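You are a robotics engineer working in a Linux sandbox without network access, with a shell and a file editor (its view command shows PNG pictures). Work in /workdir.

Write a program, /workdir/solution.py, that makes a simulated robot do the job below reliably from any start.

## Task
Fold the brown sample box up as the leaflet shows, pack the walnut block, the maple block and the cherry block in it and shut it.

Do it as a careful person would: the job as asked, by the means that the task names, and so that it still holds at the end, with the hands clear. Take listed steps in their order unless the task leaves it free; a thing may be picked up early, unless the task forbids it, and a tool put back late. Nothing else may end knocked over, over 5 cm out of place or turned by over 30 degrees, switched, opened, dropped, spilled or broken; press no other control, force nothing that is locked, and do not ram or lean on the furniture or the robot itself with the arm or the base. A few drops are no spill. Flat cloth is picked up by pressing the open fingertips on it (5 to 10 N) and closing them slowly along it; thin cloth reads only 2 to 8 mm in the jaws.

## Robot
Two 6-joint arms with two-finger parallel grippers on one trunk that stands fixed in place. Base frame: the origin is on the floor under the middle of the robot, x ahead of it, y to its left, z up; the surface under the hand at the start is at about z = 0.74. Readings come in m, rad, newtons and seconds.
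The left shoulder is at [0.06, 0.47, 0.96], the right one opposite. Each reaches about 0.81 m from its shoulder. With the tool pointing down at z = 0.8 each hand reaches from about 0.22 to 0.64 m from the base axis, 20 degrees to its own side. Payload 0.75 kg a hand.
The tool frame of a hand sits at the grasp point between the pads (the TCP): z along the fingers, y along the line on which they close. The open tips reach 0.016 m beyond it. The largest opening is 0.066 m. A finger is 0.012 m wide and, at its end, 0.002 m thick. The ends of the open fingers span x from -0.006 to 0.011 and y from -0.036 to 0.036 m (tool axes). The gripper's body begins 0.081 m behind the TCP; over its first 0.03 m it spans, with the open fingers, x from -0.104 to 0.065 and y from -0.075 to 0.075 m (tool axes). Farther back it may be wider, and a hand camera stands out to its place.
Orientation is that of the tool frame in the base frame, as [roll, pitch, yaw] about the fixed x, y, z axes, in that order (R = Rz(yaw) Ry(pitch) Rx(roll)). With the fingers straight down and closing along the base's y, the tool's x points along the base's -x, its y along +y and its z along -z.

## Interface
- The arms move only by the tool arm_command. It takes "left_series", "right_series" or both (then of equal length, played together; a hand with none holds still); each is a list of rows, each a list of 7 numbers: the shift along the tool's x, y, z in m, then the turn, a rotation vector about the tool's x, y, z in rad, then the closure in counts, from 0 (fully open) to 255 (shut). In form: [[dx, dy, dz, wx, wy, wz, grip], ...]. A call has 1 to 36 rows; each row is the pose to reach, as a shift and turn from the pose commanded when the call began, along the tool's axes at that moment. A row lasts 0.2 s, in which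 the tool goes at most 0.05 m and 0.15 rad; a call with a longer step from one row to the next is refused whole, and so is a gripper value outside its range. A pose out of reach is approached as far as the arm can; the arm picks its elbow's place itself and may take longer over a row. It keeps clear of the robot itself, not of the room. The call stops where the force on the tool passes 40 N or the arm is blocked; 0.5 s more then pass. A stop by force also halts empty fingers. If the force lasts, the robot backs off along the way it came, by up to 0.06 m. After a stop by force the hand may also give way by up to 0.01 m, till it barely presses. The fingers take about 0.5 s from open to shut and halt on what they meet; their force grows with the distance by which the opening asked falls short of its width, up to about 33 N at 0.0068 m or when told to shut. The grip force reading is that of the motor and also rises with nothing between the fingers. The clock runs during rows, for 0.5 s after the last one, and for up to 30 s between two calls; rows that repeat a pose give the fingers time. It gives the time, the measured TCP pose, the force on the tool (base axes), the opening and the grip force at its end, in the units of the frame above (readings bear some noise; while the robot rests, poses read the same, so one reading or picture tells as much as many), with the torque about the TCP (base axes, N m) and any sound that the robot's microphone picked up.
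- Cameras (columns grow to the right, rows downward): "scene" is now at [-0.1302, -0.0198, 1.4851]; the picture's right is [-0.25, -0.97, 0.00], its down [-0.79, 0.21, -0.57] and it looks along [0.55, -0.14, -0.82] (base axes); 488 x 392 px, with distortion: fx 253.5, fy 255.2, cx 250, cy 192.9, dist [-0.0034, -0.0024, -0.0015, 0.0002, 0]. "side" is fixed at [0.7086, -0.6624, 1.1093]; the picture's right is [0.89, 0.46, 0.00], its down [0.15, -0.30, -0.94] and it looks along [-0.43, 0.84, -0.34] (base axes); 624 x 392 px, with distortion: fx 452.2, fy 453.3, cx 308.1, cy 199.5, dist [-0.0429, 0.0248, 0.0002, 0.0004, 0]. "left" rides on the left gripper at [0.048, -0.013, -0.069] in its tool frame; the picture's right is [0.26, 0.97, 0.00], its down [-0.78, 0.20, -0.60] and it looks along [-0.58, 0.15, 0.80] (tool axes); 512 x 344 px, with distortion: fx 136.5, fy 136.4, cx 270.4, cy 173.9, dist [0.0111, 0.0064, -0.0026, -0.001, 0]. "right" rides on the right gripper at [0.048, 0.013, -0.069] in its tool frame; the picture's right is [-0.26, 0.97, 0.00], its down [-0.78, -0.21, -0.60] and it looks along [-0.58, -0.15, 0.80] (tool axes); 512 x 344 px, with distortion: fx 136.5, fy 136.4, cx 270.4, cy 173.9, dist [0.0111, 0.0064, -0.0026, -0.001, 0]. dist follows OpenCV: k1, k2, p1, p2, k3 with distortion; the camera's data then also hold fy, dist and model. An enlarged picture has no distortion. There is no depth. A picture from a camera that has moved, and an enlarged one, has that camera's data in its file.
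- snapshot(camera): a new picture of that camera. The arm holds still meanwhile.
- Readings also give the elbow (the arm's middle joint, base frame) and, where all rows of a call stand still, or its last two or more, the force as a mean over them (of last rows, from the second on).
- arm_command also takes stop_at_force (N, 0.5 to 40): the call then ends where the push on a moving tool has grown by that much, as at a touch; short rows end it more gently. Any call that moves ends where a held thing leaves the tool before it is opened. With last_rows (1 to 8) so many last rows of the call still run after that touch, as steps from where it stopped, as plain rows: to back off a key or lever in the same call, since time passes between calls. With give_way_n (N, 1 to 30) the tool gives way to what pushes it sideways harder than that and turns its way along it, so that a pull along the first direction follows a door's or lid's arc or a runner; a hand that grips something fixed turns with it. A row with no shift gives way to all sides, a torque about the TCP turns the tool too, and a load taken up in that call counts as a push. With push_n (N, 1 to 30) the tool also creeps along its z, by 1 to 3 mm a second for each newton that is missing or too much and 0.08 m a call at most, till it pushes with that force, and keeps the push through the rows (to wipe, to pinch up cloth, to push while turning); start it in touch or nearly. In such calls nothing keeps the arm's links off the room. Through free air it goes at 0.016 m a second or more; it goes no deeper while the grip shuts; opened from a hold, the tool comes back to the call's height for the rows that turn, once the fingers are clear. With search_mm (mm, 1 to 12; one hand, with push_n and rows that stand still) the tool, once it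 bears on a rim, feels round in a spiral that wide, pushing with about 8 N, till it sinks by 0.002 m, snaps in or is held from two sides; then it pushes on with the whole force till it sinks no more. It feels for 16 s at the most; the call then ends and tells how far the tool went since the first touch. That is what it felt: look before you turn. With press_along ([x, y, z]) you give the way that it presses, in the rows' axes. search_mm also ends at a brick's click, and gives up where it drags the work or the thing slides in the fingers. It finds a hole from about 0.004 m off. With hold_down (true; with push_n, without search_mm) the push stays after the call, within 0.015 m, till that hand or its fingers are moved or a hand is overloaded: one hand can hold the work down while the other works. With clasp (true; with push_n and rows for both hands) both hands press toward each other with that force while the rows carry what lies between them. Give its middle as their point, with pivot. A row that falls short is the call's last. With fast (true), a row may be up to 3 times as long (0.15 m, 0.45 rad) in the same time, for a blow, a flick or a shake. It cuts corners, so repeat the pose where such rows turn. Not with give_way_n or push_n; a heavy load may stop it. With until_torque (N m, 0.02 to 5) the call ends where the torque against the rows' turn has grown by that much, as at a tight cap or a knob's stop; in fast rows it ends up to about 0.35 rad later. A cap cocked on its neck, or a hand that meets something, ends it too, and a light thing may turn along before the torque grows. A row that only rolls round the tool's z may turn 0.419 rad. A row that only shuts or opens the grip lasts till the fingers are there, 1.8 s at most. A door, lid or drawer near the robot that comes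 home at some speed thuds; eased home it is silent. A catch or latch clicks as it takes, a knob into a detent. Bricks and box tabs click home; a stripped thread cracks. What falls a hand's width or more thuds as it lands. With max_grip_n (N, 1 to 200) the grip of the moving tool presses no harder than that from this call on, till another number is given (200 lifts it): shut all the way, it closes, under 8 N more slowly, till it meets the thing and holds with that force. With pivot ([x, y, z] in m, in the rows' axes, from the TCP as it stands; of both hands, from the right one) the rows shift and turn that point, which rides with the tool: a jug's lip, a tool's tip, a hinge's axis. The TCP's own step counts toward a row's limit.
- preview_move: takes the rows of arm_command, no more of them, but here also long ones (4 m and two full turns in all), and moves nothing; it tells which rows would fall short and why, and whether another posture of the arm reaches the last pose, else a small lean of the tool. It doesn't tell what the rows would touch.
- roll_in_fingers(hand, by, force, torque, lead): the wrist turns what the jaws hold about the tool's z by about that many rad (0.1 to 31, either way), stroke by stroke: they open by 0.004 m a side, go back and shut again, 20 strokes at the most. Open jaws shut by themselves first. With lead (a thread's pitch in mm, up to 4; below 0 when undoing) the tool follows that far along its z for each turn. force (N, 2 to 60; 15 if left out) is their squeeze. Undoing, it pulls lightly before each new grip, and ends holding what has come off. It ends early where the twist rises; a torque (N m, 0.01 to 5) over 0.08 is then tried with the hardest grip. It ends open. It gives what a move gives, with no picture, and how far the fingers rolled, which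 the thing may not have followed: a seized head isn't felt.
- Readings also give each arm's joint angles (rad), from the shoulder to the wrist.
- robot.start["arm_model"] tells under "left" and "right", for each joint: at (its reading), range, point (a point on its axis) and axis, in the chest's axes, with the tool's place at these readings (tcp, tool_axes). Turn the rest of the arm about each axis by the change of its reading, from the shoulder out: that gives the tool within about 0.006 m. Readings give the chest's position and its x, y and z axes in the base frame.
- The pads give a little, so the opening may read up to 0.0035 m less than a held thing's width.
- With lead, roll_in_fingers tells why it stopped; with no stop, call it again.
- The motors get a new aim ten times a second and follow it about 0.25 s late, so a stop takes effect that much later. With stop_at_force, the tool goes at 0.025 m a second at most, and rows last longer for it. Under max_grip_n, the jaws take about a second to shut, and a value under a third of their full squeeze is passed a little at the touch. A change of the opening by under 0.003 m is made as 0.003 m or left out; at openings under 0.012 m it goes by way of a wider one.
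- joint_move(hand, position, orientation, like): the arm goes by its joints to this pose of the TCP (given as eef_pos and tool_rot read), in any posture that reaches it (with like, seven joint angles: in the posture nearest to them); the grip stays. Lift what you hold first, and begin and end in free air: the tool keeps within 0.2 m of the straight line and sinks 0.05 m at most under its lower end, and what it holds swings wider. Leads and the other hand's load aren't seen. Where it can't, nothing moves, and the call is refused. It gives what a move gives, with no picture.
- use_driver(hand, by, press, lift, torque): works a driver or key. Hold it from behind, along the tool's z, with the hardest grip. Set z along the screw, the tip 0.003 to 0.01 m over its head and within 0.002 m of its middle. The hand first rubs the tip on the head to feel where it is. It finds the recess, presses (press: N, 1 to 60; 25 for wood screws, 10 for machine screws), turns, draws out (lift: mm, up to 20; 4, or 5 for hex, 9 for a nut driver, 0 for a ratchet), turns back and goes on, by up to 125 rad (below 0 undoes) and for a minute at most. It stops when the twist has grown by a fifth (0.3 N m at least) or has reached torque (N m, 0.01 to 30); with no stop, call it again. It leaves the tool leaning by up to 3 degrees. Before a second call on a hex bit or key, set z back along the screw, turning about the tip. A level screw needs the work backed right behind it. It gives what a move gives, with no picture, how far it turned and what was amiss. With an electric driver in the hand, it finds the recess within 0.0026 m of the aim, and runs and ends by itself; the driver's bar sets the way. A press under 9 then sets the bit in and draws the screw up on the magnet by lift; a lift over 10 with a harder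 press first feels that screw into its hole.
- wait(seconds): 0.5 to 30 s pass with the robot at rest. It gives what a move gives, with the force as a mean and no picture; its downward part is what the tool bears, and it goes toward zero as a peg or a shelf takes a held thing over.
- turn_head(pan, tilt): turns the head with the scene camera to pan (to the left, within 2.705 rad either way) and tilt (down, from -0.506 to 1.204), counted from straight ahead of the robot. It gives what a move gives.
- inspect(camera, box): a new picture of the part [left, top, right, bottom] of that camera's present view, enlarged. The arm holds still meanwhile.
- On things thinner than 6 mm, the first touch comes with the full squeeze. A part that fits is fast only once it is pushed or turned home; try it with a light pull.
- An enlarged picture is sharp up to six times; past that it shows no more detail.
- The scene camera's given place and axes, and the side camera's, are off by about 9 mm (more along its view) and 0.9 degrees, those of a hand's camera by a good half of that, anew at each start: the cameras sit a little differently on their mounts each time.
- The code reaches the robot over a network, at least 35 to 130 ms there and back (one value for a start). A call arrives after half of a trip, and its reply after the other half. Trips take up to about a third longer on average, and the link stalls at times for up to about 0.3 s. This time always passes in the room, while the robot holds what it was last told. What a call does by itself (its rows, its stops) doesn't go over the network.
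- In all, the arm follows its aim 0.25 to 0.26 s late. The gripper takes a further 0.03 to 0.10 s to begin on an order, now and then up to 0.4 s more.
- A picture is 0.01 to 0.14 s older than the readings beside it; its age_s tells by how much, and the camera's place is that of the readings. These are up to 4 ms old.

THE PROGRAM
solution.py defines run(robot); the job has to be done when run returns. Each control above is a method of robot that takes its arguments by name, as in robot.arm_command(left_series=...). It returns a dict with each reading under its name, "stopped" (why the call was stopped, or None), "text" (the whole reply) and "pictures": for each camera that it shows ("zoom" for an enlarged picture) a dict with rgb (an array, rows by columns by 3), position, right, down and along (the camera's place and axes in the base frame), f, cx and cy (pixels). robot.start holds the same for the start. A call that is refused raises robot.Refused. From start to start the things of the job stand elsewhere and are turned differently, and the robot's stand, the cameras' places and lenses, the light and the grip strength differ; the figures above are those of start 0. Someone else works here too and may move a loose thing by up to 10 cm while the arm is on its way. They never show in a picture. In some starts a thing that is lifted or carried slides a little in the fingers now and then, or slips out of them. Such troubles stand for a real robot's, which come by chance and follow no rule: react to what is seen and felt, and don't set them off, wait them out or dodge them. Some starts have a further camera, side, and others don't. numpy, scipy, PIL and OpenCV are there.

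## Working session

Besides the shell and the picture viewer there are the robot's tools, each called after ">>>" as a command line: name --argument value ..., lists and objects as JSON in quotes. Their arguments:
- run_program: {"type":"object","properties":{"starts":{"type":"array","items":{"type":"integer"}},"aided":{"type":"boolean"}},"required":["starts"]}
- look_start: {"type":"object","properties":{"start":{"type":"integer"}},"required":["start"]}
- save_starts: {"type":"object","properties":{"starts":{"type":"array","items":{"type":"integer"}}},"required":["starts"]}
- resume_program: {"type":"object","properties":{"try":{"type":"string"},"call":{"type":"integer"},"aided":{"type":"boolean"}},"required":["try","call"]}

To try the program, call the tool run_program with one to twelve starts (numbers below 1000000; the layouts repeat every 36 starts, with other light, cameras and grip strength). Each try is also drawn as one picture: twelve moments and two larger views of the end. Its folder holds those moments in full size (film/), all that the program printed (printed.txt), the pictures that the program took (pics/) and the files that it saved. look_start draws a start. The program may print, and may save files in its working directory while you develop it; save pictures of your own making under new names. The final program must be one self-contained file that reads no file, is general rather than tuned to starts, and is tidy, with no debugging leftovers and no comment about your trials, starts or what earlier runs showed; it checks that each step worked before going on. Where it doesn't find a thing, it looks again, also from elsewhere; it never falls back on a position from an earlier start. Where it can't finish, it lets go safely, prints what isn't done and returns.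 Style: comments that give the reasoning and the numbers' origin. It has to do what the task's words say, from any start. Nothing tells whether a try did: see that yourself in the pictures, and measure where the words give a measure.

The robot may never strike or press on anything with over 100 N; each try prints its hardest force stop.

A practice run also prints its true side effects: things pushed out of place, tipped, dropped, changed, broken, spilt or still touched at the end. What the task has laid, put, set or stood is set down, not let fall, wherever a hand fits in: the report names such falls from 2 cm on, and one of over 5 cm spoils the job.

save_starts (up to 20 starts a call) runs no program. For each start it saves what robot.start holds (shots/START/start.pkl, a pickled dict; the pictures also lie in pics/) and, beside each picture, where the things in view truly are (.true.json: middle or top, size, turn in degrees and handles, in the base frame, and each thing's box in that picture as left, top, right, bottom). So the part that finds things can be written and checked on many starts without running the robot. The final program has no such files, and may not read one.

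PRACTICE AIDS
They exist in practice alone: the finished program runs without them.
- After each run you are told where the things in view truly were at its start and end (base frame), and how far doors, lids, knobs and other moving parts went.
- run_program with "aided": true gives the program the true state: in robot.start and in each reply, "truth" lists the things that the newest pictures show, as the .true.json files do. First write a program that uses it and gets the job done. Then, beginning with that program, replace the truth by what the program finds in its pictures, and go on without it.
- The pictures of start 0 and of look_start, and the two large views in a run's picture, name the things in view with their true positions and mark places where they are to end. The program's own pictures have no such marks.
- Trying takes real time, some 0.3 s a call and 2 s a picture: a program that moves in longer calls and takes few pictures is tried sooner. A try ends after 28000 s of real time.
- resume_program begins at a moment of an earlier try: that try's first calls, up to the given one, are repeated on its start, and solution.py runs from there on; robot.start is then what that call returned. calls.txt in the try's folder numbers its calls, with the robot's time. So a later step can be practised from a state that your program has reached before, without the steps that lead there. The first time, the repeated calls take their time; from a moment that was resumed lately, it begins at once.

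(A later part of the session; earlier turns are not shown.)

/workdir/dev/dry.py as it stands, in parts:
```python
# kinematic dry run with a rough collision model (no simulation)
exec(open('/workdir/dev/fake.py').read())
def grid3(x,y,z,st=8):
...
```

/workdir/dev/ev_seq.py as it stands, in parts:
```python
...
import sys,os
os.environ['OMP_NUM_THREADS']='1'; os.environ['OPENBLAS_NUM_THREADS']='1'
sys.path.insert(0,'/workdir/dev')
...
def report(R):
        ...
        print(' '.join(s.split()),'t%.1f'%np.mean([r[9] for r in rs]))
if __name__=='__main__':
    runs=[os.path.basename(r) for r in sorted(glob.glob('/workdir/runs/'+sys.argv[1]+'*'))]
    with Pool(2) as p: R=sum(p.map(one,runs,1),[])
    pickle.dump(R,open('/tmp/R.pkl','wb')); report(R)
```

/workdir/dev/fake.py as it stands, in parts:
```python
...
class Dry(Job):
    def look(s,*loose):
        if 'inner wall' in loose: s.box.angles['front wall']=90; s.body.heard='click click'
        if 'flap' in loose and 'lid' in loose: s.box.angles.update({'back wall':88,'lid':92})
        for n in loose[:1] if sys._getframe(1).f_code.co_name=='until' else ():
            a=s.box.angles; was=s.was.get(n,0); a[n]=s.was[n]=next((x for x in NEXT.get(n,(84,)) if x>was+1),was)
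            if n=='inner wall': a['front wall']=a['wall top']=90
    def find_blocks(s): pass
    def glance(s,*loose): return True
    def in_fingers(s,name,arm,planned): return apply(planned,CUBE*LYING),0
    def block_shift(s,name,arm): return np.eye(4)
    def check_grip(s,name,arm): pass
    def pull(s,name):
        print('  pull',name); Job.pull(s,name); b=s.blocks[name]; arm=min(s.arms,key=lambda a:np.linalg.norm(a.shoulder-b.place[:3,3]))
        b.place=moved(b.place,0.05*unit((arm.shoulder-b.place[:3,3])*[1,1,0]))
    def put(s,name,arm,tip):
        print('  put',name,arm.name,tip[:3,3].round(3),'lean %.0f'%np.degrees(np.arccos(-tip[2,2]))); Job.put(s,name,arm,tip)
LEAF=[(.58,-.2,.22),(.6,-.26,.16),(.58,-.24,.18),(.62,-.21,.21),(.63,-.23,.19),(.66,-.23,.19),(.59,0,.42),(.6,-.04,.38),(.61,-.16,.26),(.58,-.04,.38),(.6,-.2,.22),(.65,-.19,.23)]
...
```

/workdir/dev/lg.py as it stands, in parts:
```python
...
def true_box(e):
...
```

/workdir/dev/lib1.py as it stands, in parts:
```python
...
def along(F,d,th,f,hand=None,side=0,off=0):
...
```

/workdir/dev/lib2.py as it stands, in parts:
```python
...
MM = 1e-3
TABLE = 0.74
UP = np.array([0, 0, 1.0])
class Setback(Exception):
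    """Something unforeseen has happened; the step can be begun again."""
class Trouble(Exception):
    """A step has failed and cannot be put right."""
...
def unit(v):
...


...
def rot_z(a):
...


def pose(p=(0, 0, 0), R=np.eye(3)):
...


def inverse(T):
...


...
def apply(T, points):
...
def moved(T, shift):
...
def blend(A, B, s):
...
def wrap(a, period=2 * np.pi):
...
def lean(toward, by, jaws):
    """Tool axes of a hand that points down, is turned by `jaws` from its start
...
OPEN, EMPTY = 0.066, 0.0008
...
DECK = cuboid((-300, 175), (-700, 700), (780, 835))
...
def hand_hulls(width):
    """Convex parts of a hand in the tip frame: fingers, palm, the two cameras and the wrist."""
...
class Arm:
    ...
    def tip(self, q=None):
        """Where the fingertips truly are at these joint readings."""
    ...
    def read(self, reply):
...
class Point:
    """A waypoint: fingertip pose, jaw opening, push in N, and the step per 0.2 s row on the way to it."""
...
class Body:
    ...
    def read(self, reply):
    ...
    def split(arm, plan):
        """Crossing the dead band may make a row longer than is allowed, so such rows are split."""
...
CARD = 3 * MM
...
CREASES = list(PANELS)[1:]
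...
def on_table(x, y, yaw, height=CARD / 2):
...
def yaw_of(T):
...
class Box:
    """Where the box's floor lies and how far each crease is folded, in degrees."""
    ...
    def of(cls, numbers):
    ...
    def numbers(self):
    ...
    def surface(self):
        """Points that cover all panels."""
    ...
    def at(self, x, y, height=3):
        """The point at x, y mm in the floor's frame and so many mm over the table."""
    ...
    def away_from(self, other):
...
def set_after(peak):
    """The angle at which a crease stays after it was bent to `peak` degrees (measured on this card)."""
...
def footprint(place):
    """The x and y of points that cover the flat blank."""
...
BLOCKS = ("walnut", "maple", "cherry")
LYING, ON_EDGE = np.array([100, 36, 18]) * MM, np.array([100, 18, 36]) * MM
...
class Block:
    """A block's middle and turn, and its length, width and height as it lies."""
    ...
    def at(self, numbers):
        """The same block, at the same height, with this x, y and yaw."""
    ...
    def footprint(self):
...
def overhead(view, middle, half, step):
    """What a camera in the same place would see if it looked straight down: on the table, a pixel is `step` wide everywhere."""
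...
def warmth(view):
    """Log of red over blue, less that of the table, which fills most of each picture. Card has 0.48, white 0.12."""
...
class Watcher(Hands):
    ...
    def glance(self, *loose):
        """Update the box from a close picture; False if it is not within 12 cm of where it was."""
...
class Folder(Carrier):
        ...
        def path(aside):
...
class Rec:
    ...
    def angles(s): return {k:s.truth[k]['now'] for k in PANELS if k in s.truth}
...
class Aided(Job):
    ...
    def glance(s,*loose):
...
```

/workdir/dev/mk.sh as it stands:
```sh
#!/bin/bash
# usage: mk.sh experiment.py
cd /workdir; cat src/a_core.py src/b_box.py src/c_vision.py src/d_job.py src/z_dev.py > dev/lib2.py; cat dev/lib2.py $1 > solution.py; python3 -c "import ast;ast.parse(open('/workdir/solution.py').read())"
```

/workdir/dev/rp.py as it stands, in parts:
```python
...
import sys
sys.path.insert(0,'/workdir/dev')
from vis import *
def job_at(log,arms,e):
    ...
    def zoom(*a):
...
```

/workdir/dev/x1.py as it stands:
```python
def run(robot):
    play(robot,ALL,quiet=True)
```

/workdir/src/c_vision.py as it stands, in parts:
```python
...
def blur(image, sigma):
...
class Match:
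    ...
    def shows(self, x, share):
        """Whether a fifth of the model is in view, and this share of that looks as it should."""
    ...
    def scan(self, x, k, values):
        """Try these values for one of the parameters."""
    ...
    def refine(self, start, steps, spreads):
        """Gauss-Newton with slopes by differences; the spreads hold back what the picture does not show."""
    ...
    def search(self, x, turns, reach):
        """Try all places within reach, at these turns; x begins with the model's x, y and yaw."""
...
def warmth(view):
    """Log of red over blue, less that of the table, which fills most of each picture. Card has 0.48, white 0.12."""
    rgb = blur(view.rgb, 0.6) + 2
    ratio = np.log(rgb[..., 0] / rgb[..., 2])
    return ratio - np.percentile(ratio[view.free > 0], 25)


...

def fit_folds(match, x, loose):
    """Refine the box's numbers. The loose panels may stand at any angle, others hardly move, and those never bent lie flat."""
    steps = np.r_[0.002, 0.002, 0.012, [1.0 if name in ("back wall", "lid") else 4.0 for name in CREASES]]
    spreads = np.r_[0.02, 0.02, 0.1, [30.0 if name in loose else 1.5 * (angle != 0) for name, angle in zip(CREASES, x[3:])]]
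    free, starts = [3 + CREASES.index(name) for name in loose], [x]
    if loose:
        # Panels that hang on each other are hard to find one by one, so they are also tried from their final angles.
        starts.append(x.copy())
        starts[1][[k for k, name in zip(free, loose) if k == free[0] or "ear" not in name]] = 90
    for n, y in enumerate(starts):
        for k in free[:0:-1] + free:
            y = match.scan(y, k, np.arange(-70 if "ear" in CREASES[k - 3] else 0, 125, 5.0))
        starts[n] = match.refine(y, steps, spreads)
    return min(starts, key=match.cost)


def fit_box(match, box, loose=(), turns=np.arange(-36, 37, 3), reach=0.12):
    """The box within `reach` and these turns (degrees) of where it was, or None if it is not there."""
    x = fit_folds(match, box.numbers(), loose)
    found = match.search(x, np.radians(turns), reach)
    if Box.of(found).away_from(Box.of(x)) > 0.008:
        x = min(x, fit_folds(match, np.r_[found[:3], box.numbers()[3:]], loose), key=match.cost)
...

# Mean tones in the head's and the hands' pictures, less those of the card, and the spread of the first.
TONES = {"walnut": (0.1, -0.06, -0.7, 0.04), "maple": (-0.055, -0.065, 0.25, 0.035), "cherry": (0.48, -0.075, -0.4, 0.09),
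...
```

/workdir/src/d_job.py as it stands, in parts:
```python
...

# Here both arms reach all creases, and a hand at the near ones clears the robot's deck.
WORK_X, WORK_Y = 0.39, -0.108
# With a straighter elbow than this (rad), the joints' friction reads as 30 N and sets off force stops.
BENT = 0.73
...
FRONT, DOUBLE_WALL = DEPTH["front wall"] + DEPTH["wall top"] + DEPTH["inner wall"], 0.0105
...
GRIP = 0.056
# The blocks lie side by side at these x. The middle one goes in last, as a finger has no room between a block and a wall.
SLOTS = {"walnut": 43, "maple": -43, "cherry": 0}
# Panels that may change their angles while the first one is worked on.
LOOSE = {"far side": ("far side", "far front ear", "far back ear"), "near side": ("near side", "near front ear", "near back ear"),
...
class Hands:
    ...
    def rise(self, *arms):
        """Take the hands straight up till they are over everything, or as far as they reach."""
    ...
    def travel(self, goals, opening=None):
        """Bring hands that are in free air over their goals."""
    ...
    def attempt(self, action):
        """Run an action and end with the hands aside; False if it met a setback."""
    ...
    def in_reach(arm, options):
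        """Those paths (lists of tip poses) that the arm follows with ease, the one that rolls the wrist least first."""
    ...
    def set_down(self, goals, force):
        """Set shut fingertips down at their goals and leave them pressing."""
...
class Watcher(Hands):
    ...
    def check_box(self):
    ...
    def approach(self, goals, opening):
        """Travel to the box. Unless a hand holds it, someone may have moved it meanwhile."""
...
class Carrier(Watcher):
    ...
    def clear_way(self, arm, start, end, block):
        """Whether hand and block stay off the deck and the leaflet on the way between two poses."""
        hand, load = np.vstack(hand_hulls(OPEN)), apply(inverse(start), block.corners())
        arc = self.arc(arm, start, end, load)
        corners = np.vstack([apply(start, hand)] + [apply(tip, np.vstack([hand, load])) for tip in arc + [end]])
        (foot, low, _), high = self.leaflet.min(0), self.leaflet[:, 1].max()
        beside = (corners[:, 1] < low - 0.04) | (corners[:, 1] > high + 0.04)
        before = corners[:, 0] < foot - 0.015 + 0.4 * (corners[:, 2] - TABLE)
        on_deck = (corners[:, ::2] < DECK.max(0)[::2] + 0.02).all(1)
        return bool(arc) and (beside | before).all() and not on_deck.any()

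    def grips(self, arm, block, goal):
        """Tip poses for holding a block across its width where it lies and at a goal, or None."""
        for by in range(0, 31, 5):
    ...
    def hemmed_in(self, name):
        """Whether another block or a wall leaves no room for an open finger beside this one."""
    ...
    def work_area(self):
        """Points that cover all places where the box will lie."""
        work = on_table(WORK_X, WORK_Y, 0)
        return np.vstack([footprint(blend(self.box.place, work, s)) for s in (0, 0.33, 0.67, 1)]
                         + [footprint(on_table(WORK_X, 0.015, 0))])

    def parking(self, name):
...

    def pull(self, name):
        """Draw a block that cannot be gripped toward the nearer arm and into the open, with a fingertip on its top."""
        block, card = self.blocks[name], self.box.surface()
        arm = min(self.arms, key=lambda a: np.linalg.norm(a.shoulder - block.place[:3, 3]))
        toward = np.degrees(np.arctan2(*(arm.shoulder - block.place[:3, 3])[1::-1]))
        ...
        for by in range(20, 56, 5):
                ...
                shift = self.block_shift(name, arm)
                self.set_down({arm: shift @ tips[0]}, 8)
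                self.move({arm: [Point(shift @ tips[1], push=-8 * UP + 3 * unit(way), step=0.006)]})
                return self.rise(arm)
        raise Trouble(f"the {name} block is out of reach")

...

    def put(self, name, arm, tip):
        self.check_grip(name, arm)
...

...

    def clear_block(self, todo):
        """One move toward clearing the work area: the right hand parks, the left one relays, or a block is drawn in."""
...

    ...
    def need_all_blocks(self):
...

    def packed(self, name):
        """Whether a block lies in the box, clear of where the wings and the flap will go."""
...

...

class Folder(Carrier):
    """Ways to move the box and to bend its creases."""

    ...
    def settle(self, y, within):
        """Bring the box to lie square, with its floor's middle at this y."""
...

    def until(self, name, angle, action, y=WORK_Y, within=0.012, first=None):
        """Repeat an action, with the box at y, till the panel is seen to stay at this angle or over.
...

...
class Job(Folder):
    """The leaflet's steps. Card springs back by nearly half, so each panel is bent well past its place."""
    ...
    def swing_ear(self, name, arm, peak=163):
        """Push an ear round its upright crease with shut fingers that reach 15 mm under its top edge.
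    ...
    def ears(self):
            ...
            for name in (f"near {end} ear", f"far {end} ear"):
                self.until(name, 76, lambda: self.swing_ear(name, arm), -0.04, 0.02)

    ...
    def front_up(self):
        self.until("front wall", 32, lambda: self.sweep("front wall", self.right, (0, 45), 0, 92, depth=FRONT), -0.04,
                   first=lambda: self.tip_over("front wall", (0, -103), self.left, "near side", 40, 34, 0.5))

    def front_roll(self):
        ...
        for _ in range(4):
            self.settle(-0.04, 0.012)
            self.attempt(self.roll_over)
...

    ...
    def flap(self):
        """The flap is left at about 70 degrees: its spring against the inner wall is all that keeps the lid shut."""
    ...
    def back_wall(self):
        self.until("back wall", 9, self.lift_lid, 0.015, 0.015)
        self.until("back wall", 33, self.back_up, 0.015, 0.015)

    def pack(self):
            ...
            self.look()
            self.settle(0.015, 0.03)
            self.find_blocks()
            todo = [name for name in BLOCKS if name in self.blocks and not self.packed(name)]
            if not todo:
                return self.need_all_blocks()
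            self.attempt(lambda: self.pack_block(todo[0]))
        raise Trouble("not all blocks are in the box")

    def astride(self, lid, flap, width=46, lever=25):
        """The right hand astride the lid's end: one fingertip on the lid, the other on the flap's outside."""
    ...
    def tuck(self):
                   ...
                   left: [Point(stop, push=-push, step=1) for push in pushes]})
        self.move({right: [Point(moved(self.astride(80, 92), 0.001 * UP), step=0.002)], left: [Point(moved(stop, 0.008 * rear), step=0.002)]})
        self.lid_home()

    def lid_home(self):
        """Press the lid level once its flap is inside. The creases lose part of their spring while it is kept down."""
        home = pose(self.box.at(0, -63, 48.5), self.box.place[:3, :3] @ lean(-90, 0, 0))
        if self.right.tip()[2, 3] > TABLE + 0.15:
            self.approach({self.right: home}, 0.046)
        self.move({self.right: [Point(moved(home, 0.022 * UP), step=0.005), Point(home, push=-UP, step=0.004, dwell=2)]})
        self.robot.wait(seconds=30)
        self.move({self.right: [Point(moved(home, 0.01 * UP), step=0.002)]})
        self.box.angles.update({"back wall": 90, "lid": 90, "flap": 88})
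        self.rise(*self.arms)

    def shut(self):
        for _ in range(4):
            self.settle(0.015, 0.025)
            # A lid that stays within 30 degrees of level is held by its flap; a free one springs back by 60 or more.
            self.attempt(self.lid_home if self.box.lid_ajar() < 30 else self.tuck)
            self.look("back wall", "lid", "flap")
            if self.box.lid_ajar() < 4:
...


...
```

View /workdir/m.png

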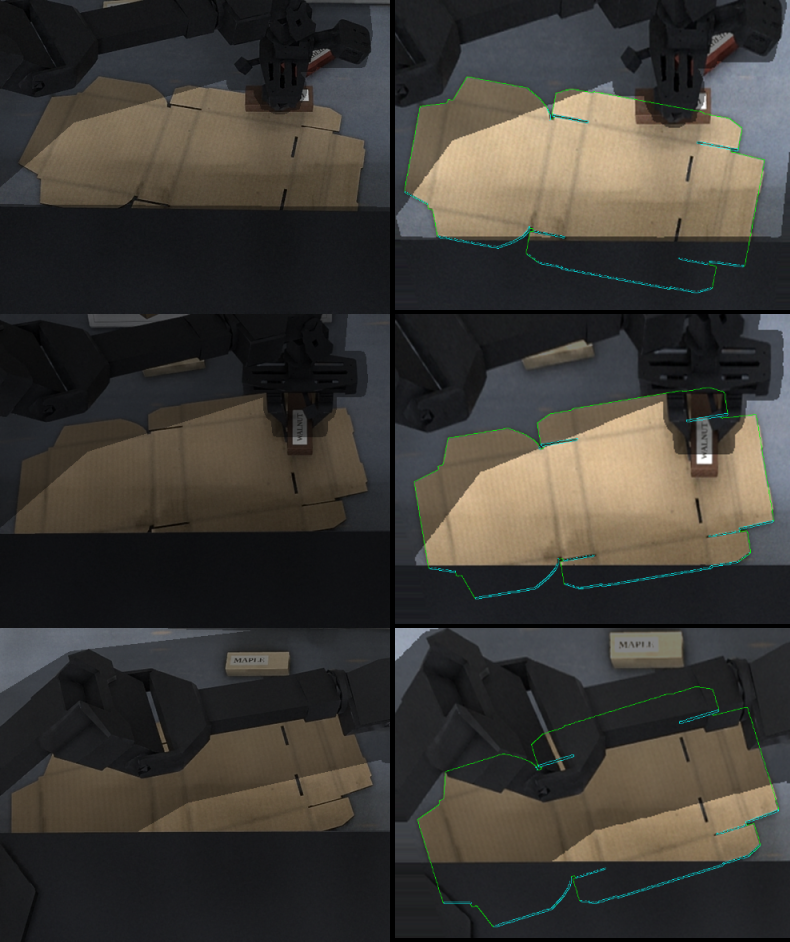

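```bash
cd /workdir && cp -r src /tmp/src_045 && python3 - <<'E'
import re
def sub(f,a,b):
    s=open(f).read(); assert s.count(a)==1,(f,a,s.count(a)); open(f,'w').write(s.replace(a,b))
V='src/c_vision.py'; J='src/d_job.py'
sub(V,'''    """Log of red over blue, less that of the table, which fills most of each picture. Card has 0.48, white 0.12."""
    rgb = blur(view.rgb, 0.6) + 2
    ratio = np.log(rgb[..., 0] / rgb[..., 2])
    return ratio - np.percentile(ratio[view.free > 0], 25)
''','''    """Log of red over blue, less that of the table. Card has 0.48, white 0.12."""
    rgb = blur(view.rgb, 0.6) + 2
    ratio = np.log(rgb[..., 0] / rgb[..., 2])
    # Till the card's tone is known the hands are aside, and the table fills most of the picture.
    return ratio - (np.percentile(ratio[view.free > 0], 25) if view.card is None else view.card[:2].sum() - 0.48)
''')
sub(V,'''    if loose:
        # Panels that hang on each other are hard to find one by one, so they are also tried from their final angles.
        starts.append(x.copy())
        starts[1][[k for k, name in zip(free, loose) if k == free[0] or "ear" not in name]] = 90
''','''    # Panels that hang on each other are hard to find one by one, so they are also tried all folded and all sprung back.
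    for angle in (90, set_after(90))[:len(loose)]:
        starts.append(x.copy())
        starts[-1][[k for k, name in zip(free, loose) if k == free[0] or not name.endswith(" ear")]] = angle
''')
sub(V,'''np.arange(-70 if "ear" in CREASES[k - 3] else 0, 125, 5.0)''','''np.arange(-70 if CREASES[k - 3].endswith(" ear") else 0, 125, 5.0)''')
sub(J,'''# Here both arms reach all creases, and a hand at the near ones clears the robot's deck.
WORK_X, WORK_Y = 0.39, -0.108
''','''# Here both arms reach all creases, and a hand at the near ones clears the robot's deck. The first y
# puts the whole blank midway between the arms, the second serves the work on the box's tray.
WORK_X, BLANK_Y, TRAY_Y = 0.39, -0.108, -0.04
''')
sub(J,'''# The blocks lie side by side at these x. The middle one goes in last, as a finger has no room between a block and a wall.
SLOTS = {"walnut": 43, "maple": -43, "cherry": 0}
''','''# The blocks lie across the box, from the back to the front, which leaves the wings 17 mm. Each is lowered at the first y (mm),
# a finger's room from the one before, and slid to the second. Behind the third it leaves room for the next one or the flap.
SLOTS = [(44, 44, 16), (-4, 9, -17), (-37, -34, -62)]
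''')
sub(J,'''        on_deck = (corners[:, ::2] < DECK.max(0)[::2] + 0.02).all(1)
        return bool(arc) and (beside | before).all() and not on_deck.any()
''','''        on_deck = (corners[:, ::2] < DECK.max(0)[::2] + 0.02).all(1)
        card = np.vstack([apply(inverse(tip), self.box.surface()) for tip in (start, end)])
        on_box = [((card > part.min(0) - 0.008) & (card < part.max(0) + 0.008)).all(1).any() for part in hand_hulls(OPEN)[2:]]
        return bool(arc) and (beside | before).all() and not on_deck.any() and not any(on_box)
''')
sub(J,"Whether hand and block stay off the deck and the leaflet on the way","Whether hand and block stay off the deck, the leaflet and the box on the way")
sub(J,'''        work = on_table(WORK_X, WORK_Y, 0)
        return np.vstack([footprint(blend(self.box.place, work, s)) for s in (0, 0.33, 0.67, 1)]
                         + [footprint(on_table(WORK_X, 0.015, 0))])
''','''        return np.vstack([footprint(blend(self.box.place, on_table(WORK_X, BLANK_Y, 0), s)) for s in (0, 0.33, 0.67, 1)])
''')
sub(J,'''    def pull(self, name):
''','''    def slide_block(self, arm, start, end):
        """Slide a block under the fingertips, whose rubber grips it better than the surface under it does."""
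        self.set_down({arm: start}, 8)
        self.move({arm: [Point(end, push=-8 * UP + 3 * unit((end - start)[:3, 3]), step=0.005)]})
        self.rise(arm)

    def pull(self, name):
''')
sub(J,'''                self.set_down({arm: shift @ tips[0]}, 8)
                self.move({arm: [Point(shift @ tips[1], push=-8 * UP + 3 * unit(way), step=0.006)]})
                return self.rise(arm)
''','''                return self.slide_block(arm, shift @ tips[0], shift @ tips[1])
''')
s=open(J).read()
a=s.index("    def put(self, name, arm, tip):"); b=s.index("    def clear_block(self, todo):")
s=s[:a]+'''    def swing(self, arm, arc):
        if not arc:
            raise Setback("the block cannot be carried to its place")
        self.move({arm: [Point(arc[0], step=0.012)] + [Point(tip, step=0.03, by_joints=True) for tip in arc[1:]]})

    def put(self, name, arm, tip, slide=0):
        """Set a block down, after sliding it just over the surface."""
        self.check_grip(name, arm)
        self.move({arm: [Point(moved(tip, 0.006 * UP), step=0.012), Point(moved(tip, 0.002 * UP + slide), step=0.003),
                         Point(moved(tip, -0.001 * UP + slide), step=0.003, dwell=1)]})
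        self.move({arm: [Point(arm.tip(arm.planned), self.blocks[name].size[1] + 0.005, dwell=2)]})
        self.rise(arm)

    def carry(self, name, arm, start, end, slide=0):
        """Move a block between two tip poses; after a setback it is put back where it was."""
        self.travel({arm: moved(start, 0.07 * UP)}, GRIP)
        start = self.block_shift(name, arm) @ start
        planned, load = inverse(start) @ self.blocks[name].place, apply(inverse(start), self.blocks[name].corners())
        self.move({arm: [Point(moved(start, 0.02 * UP), step=0.015), Point(start, step=0.006)]})
        self.move({arm: [Point(start, 0.0, dwell=4)]}, max_grip_n=25)
        self.carried = name
        try:
            # The grip is looked at once more before the block is raised over a wall.
            for last_leg in (False, True):
                load, off = self.in_fingers(name, arm, planned)
                goal = moved(end, -off * (end @ planned)[:3, 0])
                arc = self.arc(arm, arm.tip(arm.planned), goal, load)
                self.swing(arm, arc if last_leg else list(itertools.takewhile(lambda tip: tip[2, 3] < arc[0][2, 3] + 0.02, arc)))
            if self.in_box(end):
                self.check_box()
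            self.put(name, arm, goal, slide)
        except Setback:
            with contextlib.suppress(Setback):
                self.check_grip(name, arm)
                if np.linalg.norm((arm.tip() - start)[:2, 3]) > 0.01:
                    self.swing(arm, self.arc(arm, arm.tip(arm.planned), start, load))
                self.put(name, arm, start)
            raise
        self.blocks[name], self.carried = Block(end @ planned, self.blocks[name].size), None

'''+s[b:]
a=s.index("    def packed(self, name):"); b=s.index("class Folder(Carrier):")
s=s[:a]+'''    def in_box(self, place):
        return self.box.angles["front wall"] > 60 and np.abs((inverse(self.box.place) @ place)[:2, 3]).max() < 0.08

    def slot(self, y):
        return self.box.place @ pose([0, y * MM, (CARD + LYING[2]) / 2])

    def straighten(self, name, y):
        """Slide a block that lies in the box to this y; two fingertips on its top also turn it."""
        place, slot = self.blocks[name].place, self.slot(y)
        start = pose(place[:3, 3], rot_z(wrap(yaw_of(place), np.pi)))
        holds = [pose([0, 0, LYING[2] / 2 + 0.003], lean(-90, by, jaws)) for by in (10, 20) for jaws in (90, -90)]
        for hold in holds:
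            for tips in self.in_reach(self.right, [[start @ hold, slot @ hold]]):
                self.approach({self.right: tips[0]}, 0.05)
                return self.slide_block(self.right, *tips)
        raise Trouble(f"the {name} block is out of reach")

    def pack_block(self, name, lower, y):
        tips = not self.hemmed_in(name) and self.grips(self.right, self.blocks[name], self.slot(lower))
        if not tips:
            return self.pull(name)
        self.carry(name, self.right, *tips, (self.slot(y) - self.slot(lower))[:3, 3])

    def packing_move(self):
        """The next move toward having all blocks in the box and out of the way of wings and flap, or None."""
        corners = {name: apply(inverse(self.box.place), block.corners()) / MM
                   for name, block in self.blocks.items() if self.in_box(block.place)}
        for name, (_, y, _) in zip(sorted(corners, key=lambda name: -corners[name][:, 1].mean()), SLOTS):
            # The wings lean in to 67 mm from the middle.
            if np.abs(corners[name][:, 0]).max() > 64 or corners[name][:, 1].min() < SLOTS[len(corners) - 1][2]:
                return functools.partial(self.straighten, name, y)
        for name in BLOCKS:
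            if name in self.blocks and name not in corners:
                return functools.partial(self.pack_block, name, *SLOTS[len(corners)][:2])
        return None


'''+s[b:]
open(J,'w').write(s)
sub(J,"action, y=WORK_Y,","action, y=BLANK_Y,")
sub(J,"self.swing_ear(name, arm), -0.04, 0.02)","self.swing_ear(name, arm), TRAY_Y, 0.02)")
sub(J,"depth=FRONT), -0.04,","depth=FRONT), TRAY_Y,")
sub(J,"self.settle(-0.04, 0.012)","self.settle(TRAY_Y, 0.012)")
sub(J,"self.lift_lid, 0.015, 0.015)","self.lift_lid, TRAY_Y, 0.015)")
sub(J,"self.back_up, 0.015, 0.015)","self.back_up, TRAY_Y, 0.015)")
sub(J,'''            self.settle(0.015, 0.03)
            self.find_blocks()
            todo = [name for name in BLOCKS if name in self.blocks and not self.packed(name)]
            if not todo:
                return self.need_all_blocks()
            self.attempt(lambda: self.pack_block(todo[0]))
''','''            self.settle(TRAY_Y, 0.02)
            self.find_blocks()
            move = self.packing_move()
            if not move:
                return self.need_all_blocks()
            self.attempt(move)
''')
sub(J,'''        self.move({right: [Point(moved(self.astride(80, 92), 0.001 * UP), step=0.002)], left: [Point(moved(stop, 0.008 * rear), step=0.002)]})
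''','''        # The fingertip on the lid stays where it is while the jaws open. A hand that drew back would take the box along.
        self.move({right: [Point(self.astride(81, 56, 60, 16), 0.06, step=0.002)], left: [Point(stop)]})
        self.move({left: [Point(moved(stop, 0.008 * rear), step=0.002)]})
''')
sub(J,'''        home = pose(self.box.at(0, -63, 48.5), self.box.place[:3, :3] @ lean(-90, 0, 0))
        if self.right.tip()[2, 3] > TABLE + 0.15:
            self.approach({self.right: home}, 0.046)
        self.move({self.right: [Point(moved(home, 0.022 * UP), step=0.005), Point(home, push=-UP, step=0.004, dwell=2)]})
''','''        home = pose(self.box.at(0, -56, 48.5), self.box.place[:3, :3] @ lean(-90, 0, 0))
        if self.right.tip()[2, 3] > TABLE + 0.15:
            self.approach({self.right: home}, 0.06)
        self.move({self.right: [Point(moved(home, 0.015 * UP), step=0.005), Point(home, push=-UP, step=0.003, dwell=2)]})
''')
sub(J,'''{"back wall": 90, "lid": 90, "flap": 88}''','''{"back wall": 90, "lid": 90}''')
sub(J,"self.settle(0.015, 0.025)","self.settle(TRAY_Y, 0.025)")
sub(J,'''            self.look("back wall", "lid", "flap")''','''            self.look("back wall", "lid")''')
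sub('dev/fake.py','''        if 'flap' in loose and 'lid' in loose:''','''        if 'lid' in loose and sys._getframe(1).f_code.co_name=='shut':''')
sub('dev/fake.py','''    def put(s,name,arm,tip):''','''    def put(s,name,arm,tip,*a):''')
sub('dev/fake.py','''Job.put(s,name,arm,tip)''','''Job.put(s,name,arm,tip,*a)''')
sub('dev/fake.py','''    def find_blocks(s): pass
''','''    def find_blocks(s):
        if sys._getframe(1).f_code.co_name=='pack':
            for b in s.blocks.values():
                if s.in_box(b.place) and abs((inverse(s.box.place)@b.place)[1,3]+0.004)<0.002: b.place=moved(b.place,[0,0.013,0])
    def pack(s):
        s.box.angles.update({**dict.fromkeys(CREASES,90),'back wall':42,'lid':6,'flap':67}); s.box.place=on_table(WORK_X,TRAY_Y,0); Job.pack(s)
''')
E
dev/mk.sh dev/x1.py; python3 dev/t_all.py 1 2>&1 | sed -n '/^back_wall/,$p';  python3 dev/t_all.py 0,2,3,9,10 clear_table,pack 2>&1 | grep -v "hands 2[0-9] body-table 52" 
```

```text
back_wall
    257 hands 324 body-table 68 deck 143 q4 0.33 q2 1.91
    258 hands 327 body-table 68 deck 143 q4 0.33 q2 1.91
    259 hands 117 body-table 71 deck 144 q4 0.35 q2 0.76
    266 hands 115 body-table 19 deck 140 q4 0.62 q2 1.63
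pack
  put walnut right [0.39  0.004 0.75 ] lean 0
  put maple right [ 0.39  -0.044  0.75 ] lean 0
  put cherry right [ 0.39  -0.077  0.75 ] lean 0
shut
    302 hands 23 body-table 72 deck 146 q4 0.60 q2 1.34
3172 310
== start 0
clear_table
  put cherry right [ 0.4   -0.34   0.747] lean 0
  put maple right [ 0.4   -0.42   0.747] lean 0
  pull walnut
  put walnut left [ 0.44 -0.06  0.75] lean 25
  put walnut right [ 0.53  -0.34   0.747] lean 0
pack
  put walnut right [0.39  0.004 0.75 ] lean 0
  put maple right [ 0.39  -0.044  0.75 ] lean 0
  put cherry right [ 0.39  -0.077  0.75 ] lean 0
624 68
== start 2
clear_table
  put walnut left [0.38 0.   0.75] lean 0
  put walnut right [ 0.4   -0.34   0.747] lean 0
  put cherry left [ 0.44 -0.06  0.75] lean 30
  put cherry right [ 0.4   -0.42   0.747] lean 0
  pull maple
  put maple left [ 0.44 -0.06  0.75] lean 25
  put maple right [ 0.53  -0.34   0.747] lean 0
pack
  put walnut right [0.39  0.004 0.75 ] lean 0
  put maple right [ 0.39  -0.044  0.75 ] lean 0
  put cherry right [ 0.39  -0.077  0.75 ] lean 0
810 86
== start 3
clear_table
  put cherry right [ 0.4   -0.34   0.747] lean 0
  put walnut left [0.38  0.    0.753] lean 25
  put walnut right [ 0.4   -0.42   0.747] lean 0
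  put maple left [0.48  0.    0.749] lean 20
  put maple right [ 0.53  -0.34   0.749] lean 20
pack
  put walnut right [0.39  0.004 0.75 ] lean 0
  put maple right [ 0.39  -0.044  0.75 ] lean 0
  put cherry right [ 0.39  -0.077  0.75 ] lean 0
683 72
== start 9
clear_table
  put cherry right [ 0.4  -0.34  0.75] lean 25
  put walnut left [ 0.38 -0.06  0.75] lean 25
  put walnut right [ 0.53  -0.34   0.747] lean 0
  put maple left [ 0.38 -0.06  0.75] lean 25
  put maple right [ 0.66  -0.3    0.749] lean 15
pack
  put walnut right [0.39  0.004 0.75 ] lean 0
  put maple right [ 0.39  -0.044  0.752] lean 15
  put cherry right [ 0.39  -0.077  0.75 ] lean 0
659 72
== start 10
clear_table
  put cherry right [ 0.4   -0.34   0.747] lean 0
  put walnut left [0.38 0.   0.75] lean 0
  put walnut right [ 0.4   -0.42   0.747] lean 0
  pull maple
  put maple right [ 0.27 -0.34  0.75] lean 30
pack
  put walnut right [0.39  0.004 0.75 ] lean 0
  put maple right [ 0.39  -0.044  0.75 ] lean 0
  put cherry right [ 0.39  -0.077  0.75 ] lean 0
588 68
```

```bash
cd /workdir && cat > dev/ev2.py <<'E'
# replays each logged glance from the logged prior
import sys,os
os.environ['OMP_NUM_THREADS']='1'; os.environ['OPENBLAS_NUM_THREADS']='1'
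sys.path.insert(0,'/workdir/dev')
from rp import *
from multiprocessing import Pool
from ev_seq import report
def one(run):
    log,marks,arms=load(run); R=[]; lev=[]
    for e in log:
        if not(e['why'] and e['why'][0]=='look' and e['call']=='inspect' and e['extra']['G'] is not None): continue
        if len(sys.argv)>2 and e['tag'] not in sys.argv[2].split(','): continue
        job=job_at(log,arms,e); tb=true_box(e); loose=tuple(n for n in e['why'][1] if not(n=='flap' and e['tag']=='shut')); b=job.box
        if e['tag']=='shut': job.box.angles['flap']=67
        t=time.process_time(); ok=job.glance(*loose)
        hands=max(a.tip()[1,3]*-a.sign<0.35 for a in arms)
        if not hands:
            v=overhead(job.zoom(),b.at(40,65),(0.22,0.28),0.0015); lev.append(np.percentile(warmth(v)[v.free>0],25))
        R.append((run,e['n'],e['tag'],e['why'][2]+'H'*int(hands),loose,job.box.numbers(),tb.numbers(),ok,(job.box.away_from(b),tb.away_from(b)),time.process_time()-t))
    print(run,'table level',np.round([min(lev),max(lev)],2) if lev else '')
    return R
if __name__=='__main__':
    runs=[os.path.basename(r) for r in sorted(glob.glob('/workdir/runs/'+sys.argv[1]+'*'))]
    with Pool(2) as p: R=sum(p.map(one,runs,1),[])
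    pickle.dump(R,open('/tmp/R.pkl','wb')); report(R)
    for r in R:
        i=[3+CREASES.index(n) for n in r[4]]
        if r[2]=='shut' and r[4] or not r[7] and r[3][:5]!='carry': print(r[0],r[1],r[2],r[3],r[7],((r[5]-r[6])[:3]*[1e3,1e3,57]).round(1),r[5][i].round(),r[6][i].round())
E
time python3 dev/ev2.py 045 2>&1 | cut -c1-150
```

```text
045_start1 table level [-0.04 -0.03]
045_start4 table level [-0.03 -0.01]
045_start7 table level [-0.05 -0.04]
045_start0 table level [-0.03 -0.01]
045_start2 table level [-0.03 -0.03]
045_start5 table level [-0.05 -0.03]
045_start9 table level [-0.03 -0.03]
clear_table - n88 miss0 sd [0.2 0.2 0.2] max [0.8 0.9 0.8] t0.2
clear_table H n70 miss18 sd [0.3 0.2 0.1] max [1.4 0.9 0.6] mv 2/3 t0.1
far_side H n25 miss0 sd [0.7 0.4 0.3] max [2.1 1. 0.7] mv 1/3 t0.1
far_side - n12 miss0 sd [0.7 0.3 0.4] max [1.5 1.1 0.7] t0.3
far_side fs n8 miss0 sd [0.6 0.4 0.2] max [2.1 0.9 0.5] fs -3..3 ffe -1..2 fbe -1..1 t1.7
near_side H n18 miss0 sd [0.5 0.5 0.3] max [2.3 0.9 0.5] mv 2/3 t0.2
near_side - n2 miss0 sd [0.4 0.7 0.2] max [1.5 0.8 0.4] t0.2
near_side ns n8 miss0 sd [0.5 0.4 0.3] max [1.2 0.8 0.4] ns -1..3 nfe -4..0 nbe -6..1 t1.8
ears H n36 miss0 sd [0.4 0.4 0.2] max [1.3 1.1 0.5] mv 3/5 t0.2
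ears - n4 miss0 sd [0.2 0.4 0.2] max [0.7 0.9 0.6] t0.2
ears nfe n4 miss0 sd [0. 0.3 0.1] max [0.8 1.1 0.3] nfe 3..6 t0.5
ears ffe n4 miss0 sd [0.3 0.4 0.2] max [1. 1.4 0.3] ffe 4..5 t0.5
ears nbe n4 miss0 sd [0.1 0.2 0.2] max [1. 0.3 0.2] nbe 0..1 t0.5
ears fbe n4 miss0 sd [0.3 0.4 0.3] max [0.7 0.8 0.4] fbe 1..2 t0.4
front_up H n16 miss0 sd [0.4 0.5 0.2] max [1.1 0.9 0.5] mv 3/3 t0.2
front_up fw n8 miss0 sd [0.4 0.3 0.2] max [0.8 0.9 0.3] fw -0..2 t0.4
front_roll H n13 miss1 sd [0.5 0.6 0.3] max [1.5 1.4 0.5] wt -1..19 iw -19..-1 ns -7..0 ffe 4..8 nfe 3..8 mv 4/5 t0.2
front_roll fw n4 miss0 sd [0.2 0.3 0.2] max [1.3 0.6 0.2] fw 0..2 wt -83..-12 iw -92..31 ffe 7..8 nfe 7..8 t1.8
wings H n45 miss0 sd [0.6 0.4 0.4] max [2.1 0.9 0.9] ffe 6..9 nfe 7..8 mv 1/4 t0.2
wings - n7 miss0 sd [0.8 0.4 0.4] max [2.3 0.7 0.9] ffe 6..9 nfe 7..8 t0.3
wings nW n11 miss0 sd [0.5 0.4 0.4] max [1.1 0.8 0.8] ffe 6..9 nfe 7..8 nW -2..4 t0.6
wings fW n8 miss0 sd [0.6 0.3 0.5] max [1.2 0.7 0.8] ffe 5..8 nfe 7..8 fW -3..3 t0.6
flap H n19 miss0 sd [0.6 0.3 0.5] max [1.6 0.9 0.9] wt -2..7 ffe 5..7 nfe 6..7 mv 1/3 t0.2
flap - n3 miss0 sd [0.6 0.4 0.1] max [1.3 0.7 0.7] ffe 5..7 nfe 7..7 t0.3
flap flap n8 miss0 sd [0.4 0.3 0.4] max [0.7 1. 0.6] wt 0..7 flap -5..2 ffe 5..7 nfe 6..7 t0.6
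back_wall H n20 miss0 sd [0.4 0.3 0.3] max [1.1 1.1 0.6] wt 1..10 ffe 5..9 nfe 6..9 mv 1/3 t0.2
back_wall - n4 miss0 sd [0.5 0.3 0.3] max [1. 0.8 0.5] wt 1..9 ffe 6..8 nfe 6..7 t0.3
back_wall bw n8 miss0 sd [0.3 0.4 0.3] max [0.9 0.8 0.7] wt 1..10 bw -3..4 lid -4..3 ffe 7..9 nfe 7..9 t1.7
pack - n21 miss0 sd [0.5 0.7 0.5] max [1. 2.1 1.7] wt 2..10 flap -0..10 ffe 6..9 nfe 8..11 nbe -0..8 t0.3
pack H n12 miss0 sd [0.4 0.4 0.2] max [0.9 0.9 0.5] wt 1..10 ffe 6..9 nfe 8..11 mv 1/3 t0.2
shut H n13 miss4 sd [0.6 7.5 0.4] max [ 1.4 20.2 0.9] fw -16..-0 wt -1..8 bw 1..38 lid -39..-1 flap -0..11 ffe 5..9 nfe 7..13 fW 3..8 mv 8/28 t0.3
shut bw n4 miss0 sd [ 0.6 11.9 0.2] max [ 1.5 27.8 0.3] wt 2..8 bw -0..41 lid -41..-0 flap -20..11 ffe 6..8 nfe 8..11 t1.6
shut - n5 miss0 sd [0.2 2.3 0.2] max [ 1.3 18.3 0.9] fw -17..-12 bw 30..36 lid -38..-32 flap 10..11 ffe 8..9 nfe 12..12 fW 6..8 t0.3
045_start0 552 shut shut True [0.6 1.7 0.2] [89. 91.] [87. 93.]
045_start1 532 shut shut True [ 1.1 -1.2 -0.2] [49. 50.] [50. 50.]
045_start1 547 shut shut True [ 1.5 27.8 -0.1] [86.  7.] [45. 48.]
045_start1 555 shut approachH False [ 1.3 18.1  0.2] [] []
045_start1 565 shut approachH False [ 1.  14.7  0.6] [] []
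045_start1 575 shut approachH False [ 1.  13.4  0.7] [] []
045_start1 585 shut approachH False [ 0.6 13.1  0.8] [] []
045_start4 336 front_roll seat_tabsH False [0.  1.4 0.2] [] []
045_start4 542 shut shut True [0.  0.7 0.3] [88. 91.] [87. 93.]
real	1m27.786s
user	2m43.202s
sys	0m4.330s
```

```bash
cd /workdir && python3 - <<'E'
V='src/c_vision.py'
s=open(V).read()
a=s.index("def fit_folds(match, x, loose):"); b=s.index("# Mean tones in the head's")
s=s[:a]+'''def fit_folds(match, x, loose):
    """Refine the box's numbers. The loose panels may stand at any angle, others hardly move, and those never bent lie flat."""
    steps = np.r_[0.002, 0.002, 0.012, [1.0 if name in ("back wall", "lid") else 4.0 for name in CREASES]]
    spreads = np.r_[0.02, 0.02, 0.1, [30.0 if name in loose else 1.5 * (angle != 0) for name, angle in zip(CREASES, x[3:])]]
    for name in loose[:0:-1] + loose:
        x = match.scan(x, 3 + CREASES.index(name), np.arange(-70 if name.endswith(" ear") else 0, 125, 5.0))
    return match.refine(x, steps, spreads)


def fit_box(match, box, loose=(), turns=np.arange(-36, 37, 3), reach=0.12):
    """The box within `reach` and these turns (degrees) of where it was, or None if it is not there."""
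    # Panels that hang on each other are hard to find one by one, so they are also tried all folded and all sprung back.
    bent = loose[:1] + tuple(name for name in loose if not name.endswith(" ear"))
    starts = [box] + [Box(box.place, {**box.angles, **dict.fromkeys(bent, angle)}) for angle in (90, set_after(90))[:len(loose)]]
    elsewhere = [Box.of(match.search(start.numbers(), np.radians(turns), reach)) for start in starts]
    starts += [start for start in elsewhere if start.away_from(box) > 0.01]
    x = min((fit_folds(match, start.numbers(), loose) for start in starts), key=match.cost)
    return Box.of(x) if match.shows(x, 0.85) else None


'''+s[b:]
s=s.replace("Card has 0.48, white 0.12.","Card has 0.5, white 0.12.").replace("view.card[:2].sum() - 0.48)","view.card[:2].sum() - 0.5)")
open(V,'w').write(s)
E
dev/mk.sh dev/x1.py; time python3 dev/ev2.py 045 2>&1 | cut -c1-150 | grep -v "table level"
```

```text
clear_table - n88 miss0 sd [0.2 0.2 0.2] max [0.6 0.9 0.8] t0.2
clear_table H n70 miss18 sd [0.3 0.2 0.1] max [1.4 1. 0.6] mv 2/3 t0.1
far_side H n25 miss0 sd [0.7 0.4 0.3] max [2.1 1. 0.7] mv 1/3 t0.1
far_side - n12 miss0 sd [0.7 0.3 0.4] max [1.6 1.1 0.7] t0.3
far_side fs n8 miss0 sd [0.6 0.4 0.2] max [2. 0.8 0.5] fs -2..3 ffe -2..2 fbe -1..1 t2.1
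near_side H n18 miss0 sd [0.5 0.5 0.3] max [2.3 0.9 0.5] mv 2/3 t0.2
near_side - n2 miss0 sd [0.3 0.7 0.2] max [1.6 0.8 0.4] t0.2
near_side ns n8 miss0 sd [0.6 0.4 0.3] max [1.3 0.8 0.4] ns -1..2 nfe -4..0 nbe -6..0 t2.4
ears H n36 miss0 sd [0.4 0.4 0.2] max [1.4 1.1 0.5] mv 3/5 t0.2
ears - n4 miss0 sd [0.2 0.5 0.2] max [0.7 0.9 0.6] t0.2
ears nfe n4 miss0 sd [0. 0.2 0.1] max [0.8 1.1 0.3] nfe 3..6 t0.5
ears ffe n4 miss0 sd [0.3 0.4 0.2] max [1. 1.3 0.2] ffe 3..5 t0.5
ears nbe n4 miss0 sd [0.1 0.2 0.2] max [1. 0.3 0.2] nbe 0..1 t0.6
ears fbe n4 miss0 sd [0.2 0.4 0.3] max [0.7 0.8 0.4] fbe 1..1 t0.5
front_up H n16 miss0 sd [0.4 0.5 0.2] max [1.1 0.9 0.5] mv 3/3 t0.2
front_up fw n8 miss0 sd [0.3 0.3 0.2] max [0.8 0.9 0.3] fw 0..1 t0.5
front_roll H n13 miss1 sd [0.5 0.6 0.3] max [1.4 1.4 0.5] wt -1..19 iw -19..-1 ns -7..0 ffe 4..8 nfe 3..8 mv 4/5 t0.2
front_roll fw n4 miss0 sd [0.3 0.5 0.1] max [1.1 0.7 0.3] fw -1..2 wt -85..15 iw -82..-22 ffe 7..8 nfe 7..8 t1.6
wings H n45 miss0 sd [0.6 0.4 0.4] max [2. 0.9 0.9] ffe 6..9 nfe 7..8 mv 2/4 t0.2
wings - n7 miss0 sd [0.8 0.4 0.4] max [2.3 0.8 0.9] ffe 6..8 nfe 7..8 t0.2
wings nW n11 miss0 sd [0.6 0.4 0.4] max [1.2 0.8 0.7] ffe 6..9 nfe 7..8 nW -2..4 t0.9
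wings fW n8 miss0 sd [0.6 0.3 0.5] max [1.1 0.6 0.8] ffe 6..8 nfe 7..8 fW -2..3 t0.8
flap H n19 miss0 sd [0.6 0.3 0.5] max [1.6 0.8 0.9] wt -2..7 ffe 5..7 nfe 6..7 mv 1/3 t0.2
flap - n3 miss0 sd [0.7 0.4 0.1] max [1.3 0.5 0.7] ffe 5..7 nfe 7..7 t0.2
flap flap n8 miss0 sd [0.4 0.3 0.4] max [0.7 1. 0.6] wt 0..7 flap -4..2 ffe 5..7 nfe 6..7 t0.8
back_wall H n20 miss0 sd [0.4 0.3 0.3] max [1.1 1.2 0.6] wt 1..10 ffe 5..9 nfe 6..9 mv 1/3 t0.2
back_wall - n4 miss0 sd [0.5 0.3 0.3] max [1. 0.8 0.6] wt 1..9 ffe 6..8 nfe 6..7 t0.3
back_wall bw n8 miss0 sd [0.3 0.3 0.2] max [0.8 0.7 0.6] wt 1..10 bw -2..2 lid -2..2 ffe 7..9 nfe 7..9 t2.7
pack - n21 miss0 sd [0.5 0.5 0.3] max [0.9 1.3 1.5] wt 2..10 flap -0..10 ffe 6..9 nfe 8..11 nbe -0..8 t0.3
pack H n12 miss0 sd [0.4 0.4 0.2] max [0.8 0.9 0.5] wt 2..10 ffe 6..9 nfe 8..11 mv 1/3 t0.2
shut H n13 miss4 sd [0.6 7.6 0.4] max [ 1.3 21. 0.8] fw -16..-0 wt -1..8 bw 1..38 lid -39..-1 flap -0..11 ffe 5..9 nfe 7..12 fW 3..8 mv 7/28 t0.4
shut bw n4 miss0 sd [0.5 1.1 0.2] max [1.4 1.7 0.2] wt 2..8 bw -1..3 lid -3..-0 flap -20..10 ffe 6..8 nfe 8..11 t3.2
shut - n5 miss0 sd [0.2 2.4 0.2] max [ 1.2 18.3 0.9] fw -17..-12 bw 30..36 lid -38..-32 flap 10..11 ffe 8..9 nfe 12..12 fW 6..8 t0.3
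045_start0 552 shut shut True [0.6 1.6 0.2] [89. 90.] [87. 93.]
045_start1 532 shut shut True [ 1.  -1.1 -0.2] [49. 50.] [50. 50.]
045_start1 547 shut shut True [ 1.4  1.7 -0.2] [47. 45.] [45. 48.]
045_start1 555 shut approachH False [ 1.3 18.1  0.2] [] []
045_start1 565 shut approachH False [ 1.  14.7  0.6] [] []
045_start1 575 shut approachH False [ 1.  13.4  0.7] [] []
045_start1 585 shut approachH False [ 0.6 13.1  0.8] [] []
045_start4 336 front_roll seat_tabsH False [0.  1.4 0.2] [] []
045_start4 542 shut shut True [0.  0.5 0.2] [88. 90.] [87. 93.]
real	1m42.312s
user	3m10.228s
sys	0m4.681s
```

```bash
cd /workdir && for s in 0 1 4 5; do echo "#### $s"; grep -v "MARK\|^    look.*settle\|hover\|blocks" runs/045_start$s/out.txt | sed -n '/== clear_table/,/== pack/p' | sed 's/ *look \([0-9]*\) until *moved \([0-9]*\) err [-0-9.]* [-0-9.]* [-0-9.]*/\1 m\2/; s/cpu.*//; s/ [nf][fb]e=-\?[0-9]\/-\?[0-9]\b//g' | tr '\n' ';' | cut -c1-1500; echo; done
```

```text
#### 0
== clear_table;== far_side;155 m4 fs=9/10 ;170 m4 fs=89/87 ffe=-12/-13 fbe=-12/-13 ;== near_side;191 m1 ns=11/11 ;206 m8 ns=90/90 nfe=-26/-25 nbe=-24/-25 ;== ears;230 m2 nfe=99/93 ;245 m1 ffe=98/93 ;260 m2 nbe=94/94 ;275 m2 fbe=93/92 ;== front_up;287 m1 fw=7/6 ;301 m1 fw=43/42 ;== front_roll;  ! 316 front_roll ['heard: click, click'];    look 321 front_roll  moved 1 err 0.7 -0.1 -0.3 fw=105/89 wt=90/91 iw=111/88 ;== wings;342 m1 nW=12/8 ;354 m1 fW=8/8 ;369 m18 nW=42/41 ;393 m4 nW=101/103 ;408 m10 fW=104/101 ;== flap;429 m3 flap=5/9 ;443 m6 flap=69/67 ;== back_wall;465 m2 bw=15/15 lid=-0/-0 ;476 m1 bw=44/42 lid=3/6 ;== pack;

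#### 1
== clear_table;      held 107 w off -10 e(2 0 -3 1) tilt 0;== far_side;141 m3 fs=7/9 ;156 m3 fs=92/89 ffe=-18/-19 fbe=-18/-19 ;== near_side;168 m2 ns=13/11 ;183 m6 ns=92/92 nfe=-30/-29 nbe=-30/-29 ;== ears;207 m4 nfe=98/94 ;222 m2 ffe=98/93 ;237 m5 nbe=96/95 ;252 m1 fbe=94/93 ;== front_up;264 m0 fw=6/6 ;278 m1 fw=43/42 ;== front_roll;  ! 292 front_roll ['heard: click, click'];    look 298 front_roll  moved 1 err 0.9 -0.5 0.0 fw=93/89 wt=2/90 iw=2/89 ;== wings;319 m1 nW=11/8 ;331 m2 fW=7/8 ;346 m15 nW=42/41 ;370 m6 nW=102/103 ;385 m8 fW=103/101 ;== flap;406 m2 flap=7/9 ;420 m7 flap=68/67 ;== back_wall;442 m1 bw=12/15 lid=2/-1 ;453 m3 bw=43/42 lid=5/6 ;== pack;

#### 4
== clear_table;      held 70 w off 6 e(-4 4 -0 -0) tilt 0;      held 72 w off 5 e(-7 1 2 -0) tilt 1;setback: the maple block is not in the fingers;== far_side;172 m2 fs=9/10 ;187 m8 fs=89/86 ffe=-8/-10 fbe=-9/-10 ;== near_side;208 m1 ns=12/11 ;223 m8 ns=88/89 nfe=-21/-21 nbe=-21/-21 ;== ears;247 m2 nfe=98/94 ;262 m2 ffe=98/93 ;277 m7 nbe=96/94 ;292 m2 fbe=93/92 ;== front_up;304 m0 fw=7/6 ;318 m2 fw=43/42 ;== front_roll;    look 336 seat_tabs NOT FOUND moved 0 err 0.0 1.4 0.2 wt=90/76 iw=90/105 ;  ! 340 front_roll ['heard: click, click'];    look 344 front_roll  moved 1 err 0.2 0.7 0.1 fw=91/89 wt=3/88 iw=12/91 ;== wings;365 m0 nW=10/8 ;377 m2 fW=8/8 ;392 m10 nW=95/96 ;407 m8 fW=103/101 ;== flap;419 m2 flap=7/9 ;433 m5 flap=68/66 ;== back_wall;455 m1 bw=15/15 lid=0/-0 ;466 m1 wt=95/87 bw=41/42 lid=6/6 ;== pack;

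#### 5
== clear_table;== far_side;178 m2 fs=8/10 ;200 m7 fs=89/86 ffe=-8/-10 fbe=-9/-10 ;== near_side;212 m3 ns=12/11 ;227 m8 ns=88/89 nfe=-18/-18 nbe=-19/-18 ;== ears;251 m3 nfe=98/94 ;266 m2 ffe=95/92 ;281 m5 nbe=95/94 ;296 m1 fbe=94/94 ;== front_up;308 m0 fw=7/6 ;322 m1 fw=42/42 ;== front_roll;  ! 330 front_roll ['stopped in row 12 (right hand): the held thing left the tool; the commanded pose is now the measured one'];  ! 338 front_roll ['heard: click, click'];    look 345 front_roll  moved 2 err 0.6 -0.5 -0.3 fw=89/89 wt=64/88 iw=120/91 ;== wings;366 m1 nW=12/8 ;378 m1 fW=6/8 ;393 m14 nW=44/44 ;417 m1 nW=102/103 ;432 m8 fW=104/101 ;== flap;453 m3 wt=94/87 flap=7/9 ;467 m6 wt=95/87 flap=70/68 ;== back_wall;489 m3 wt=97/87 bw=13/15 lid=1/-1 ;500 m3 wt=97/87 bw=45/42 lid=3/6 ;== pack;
```

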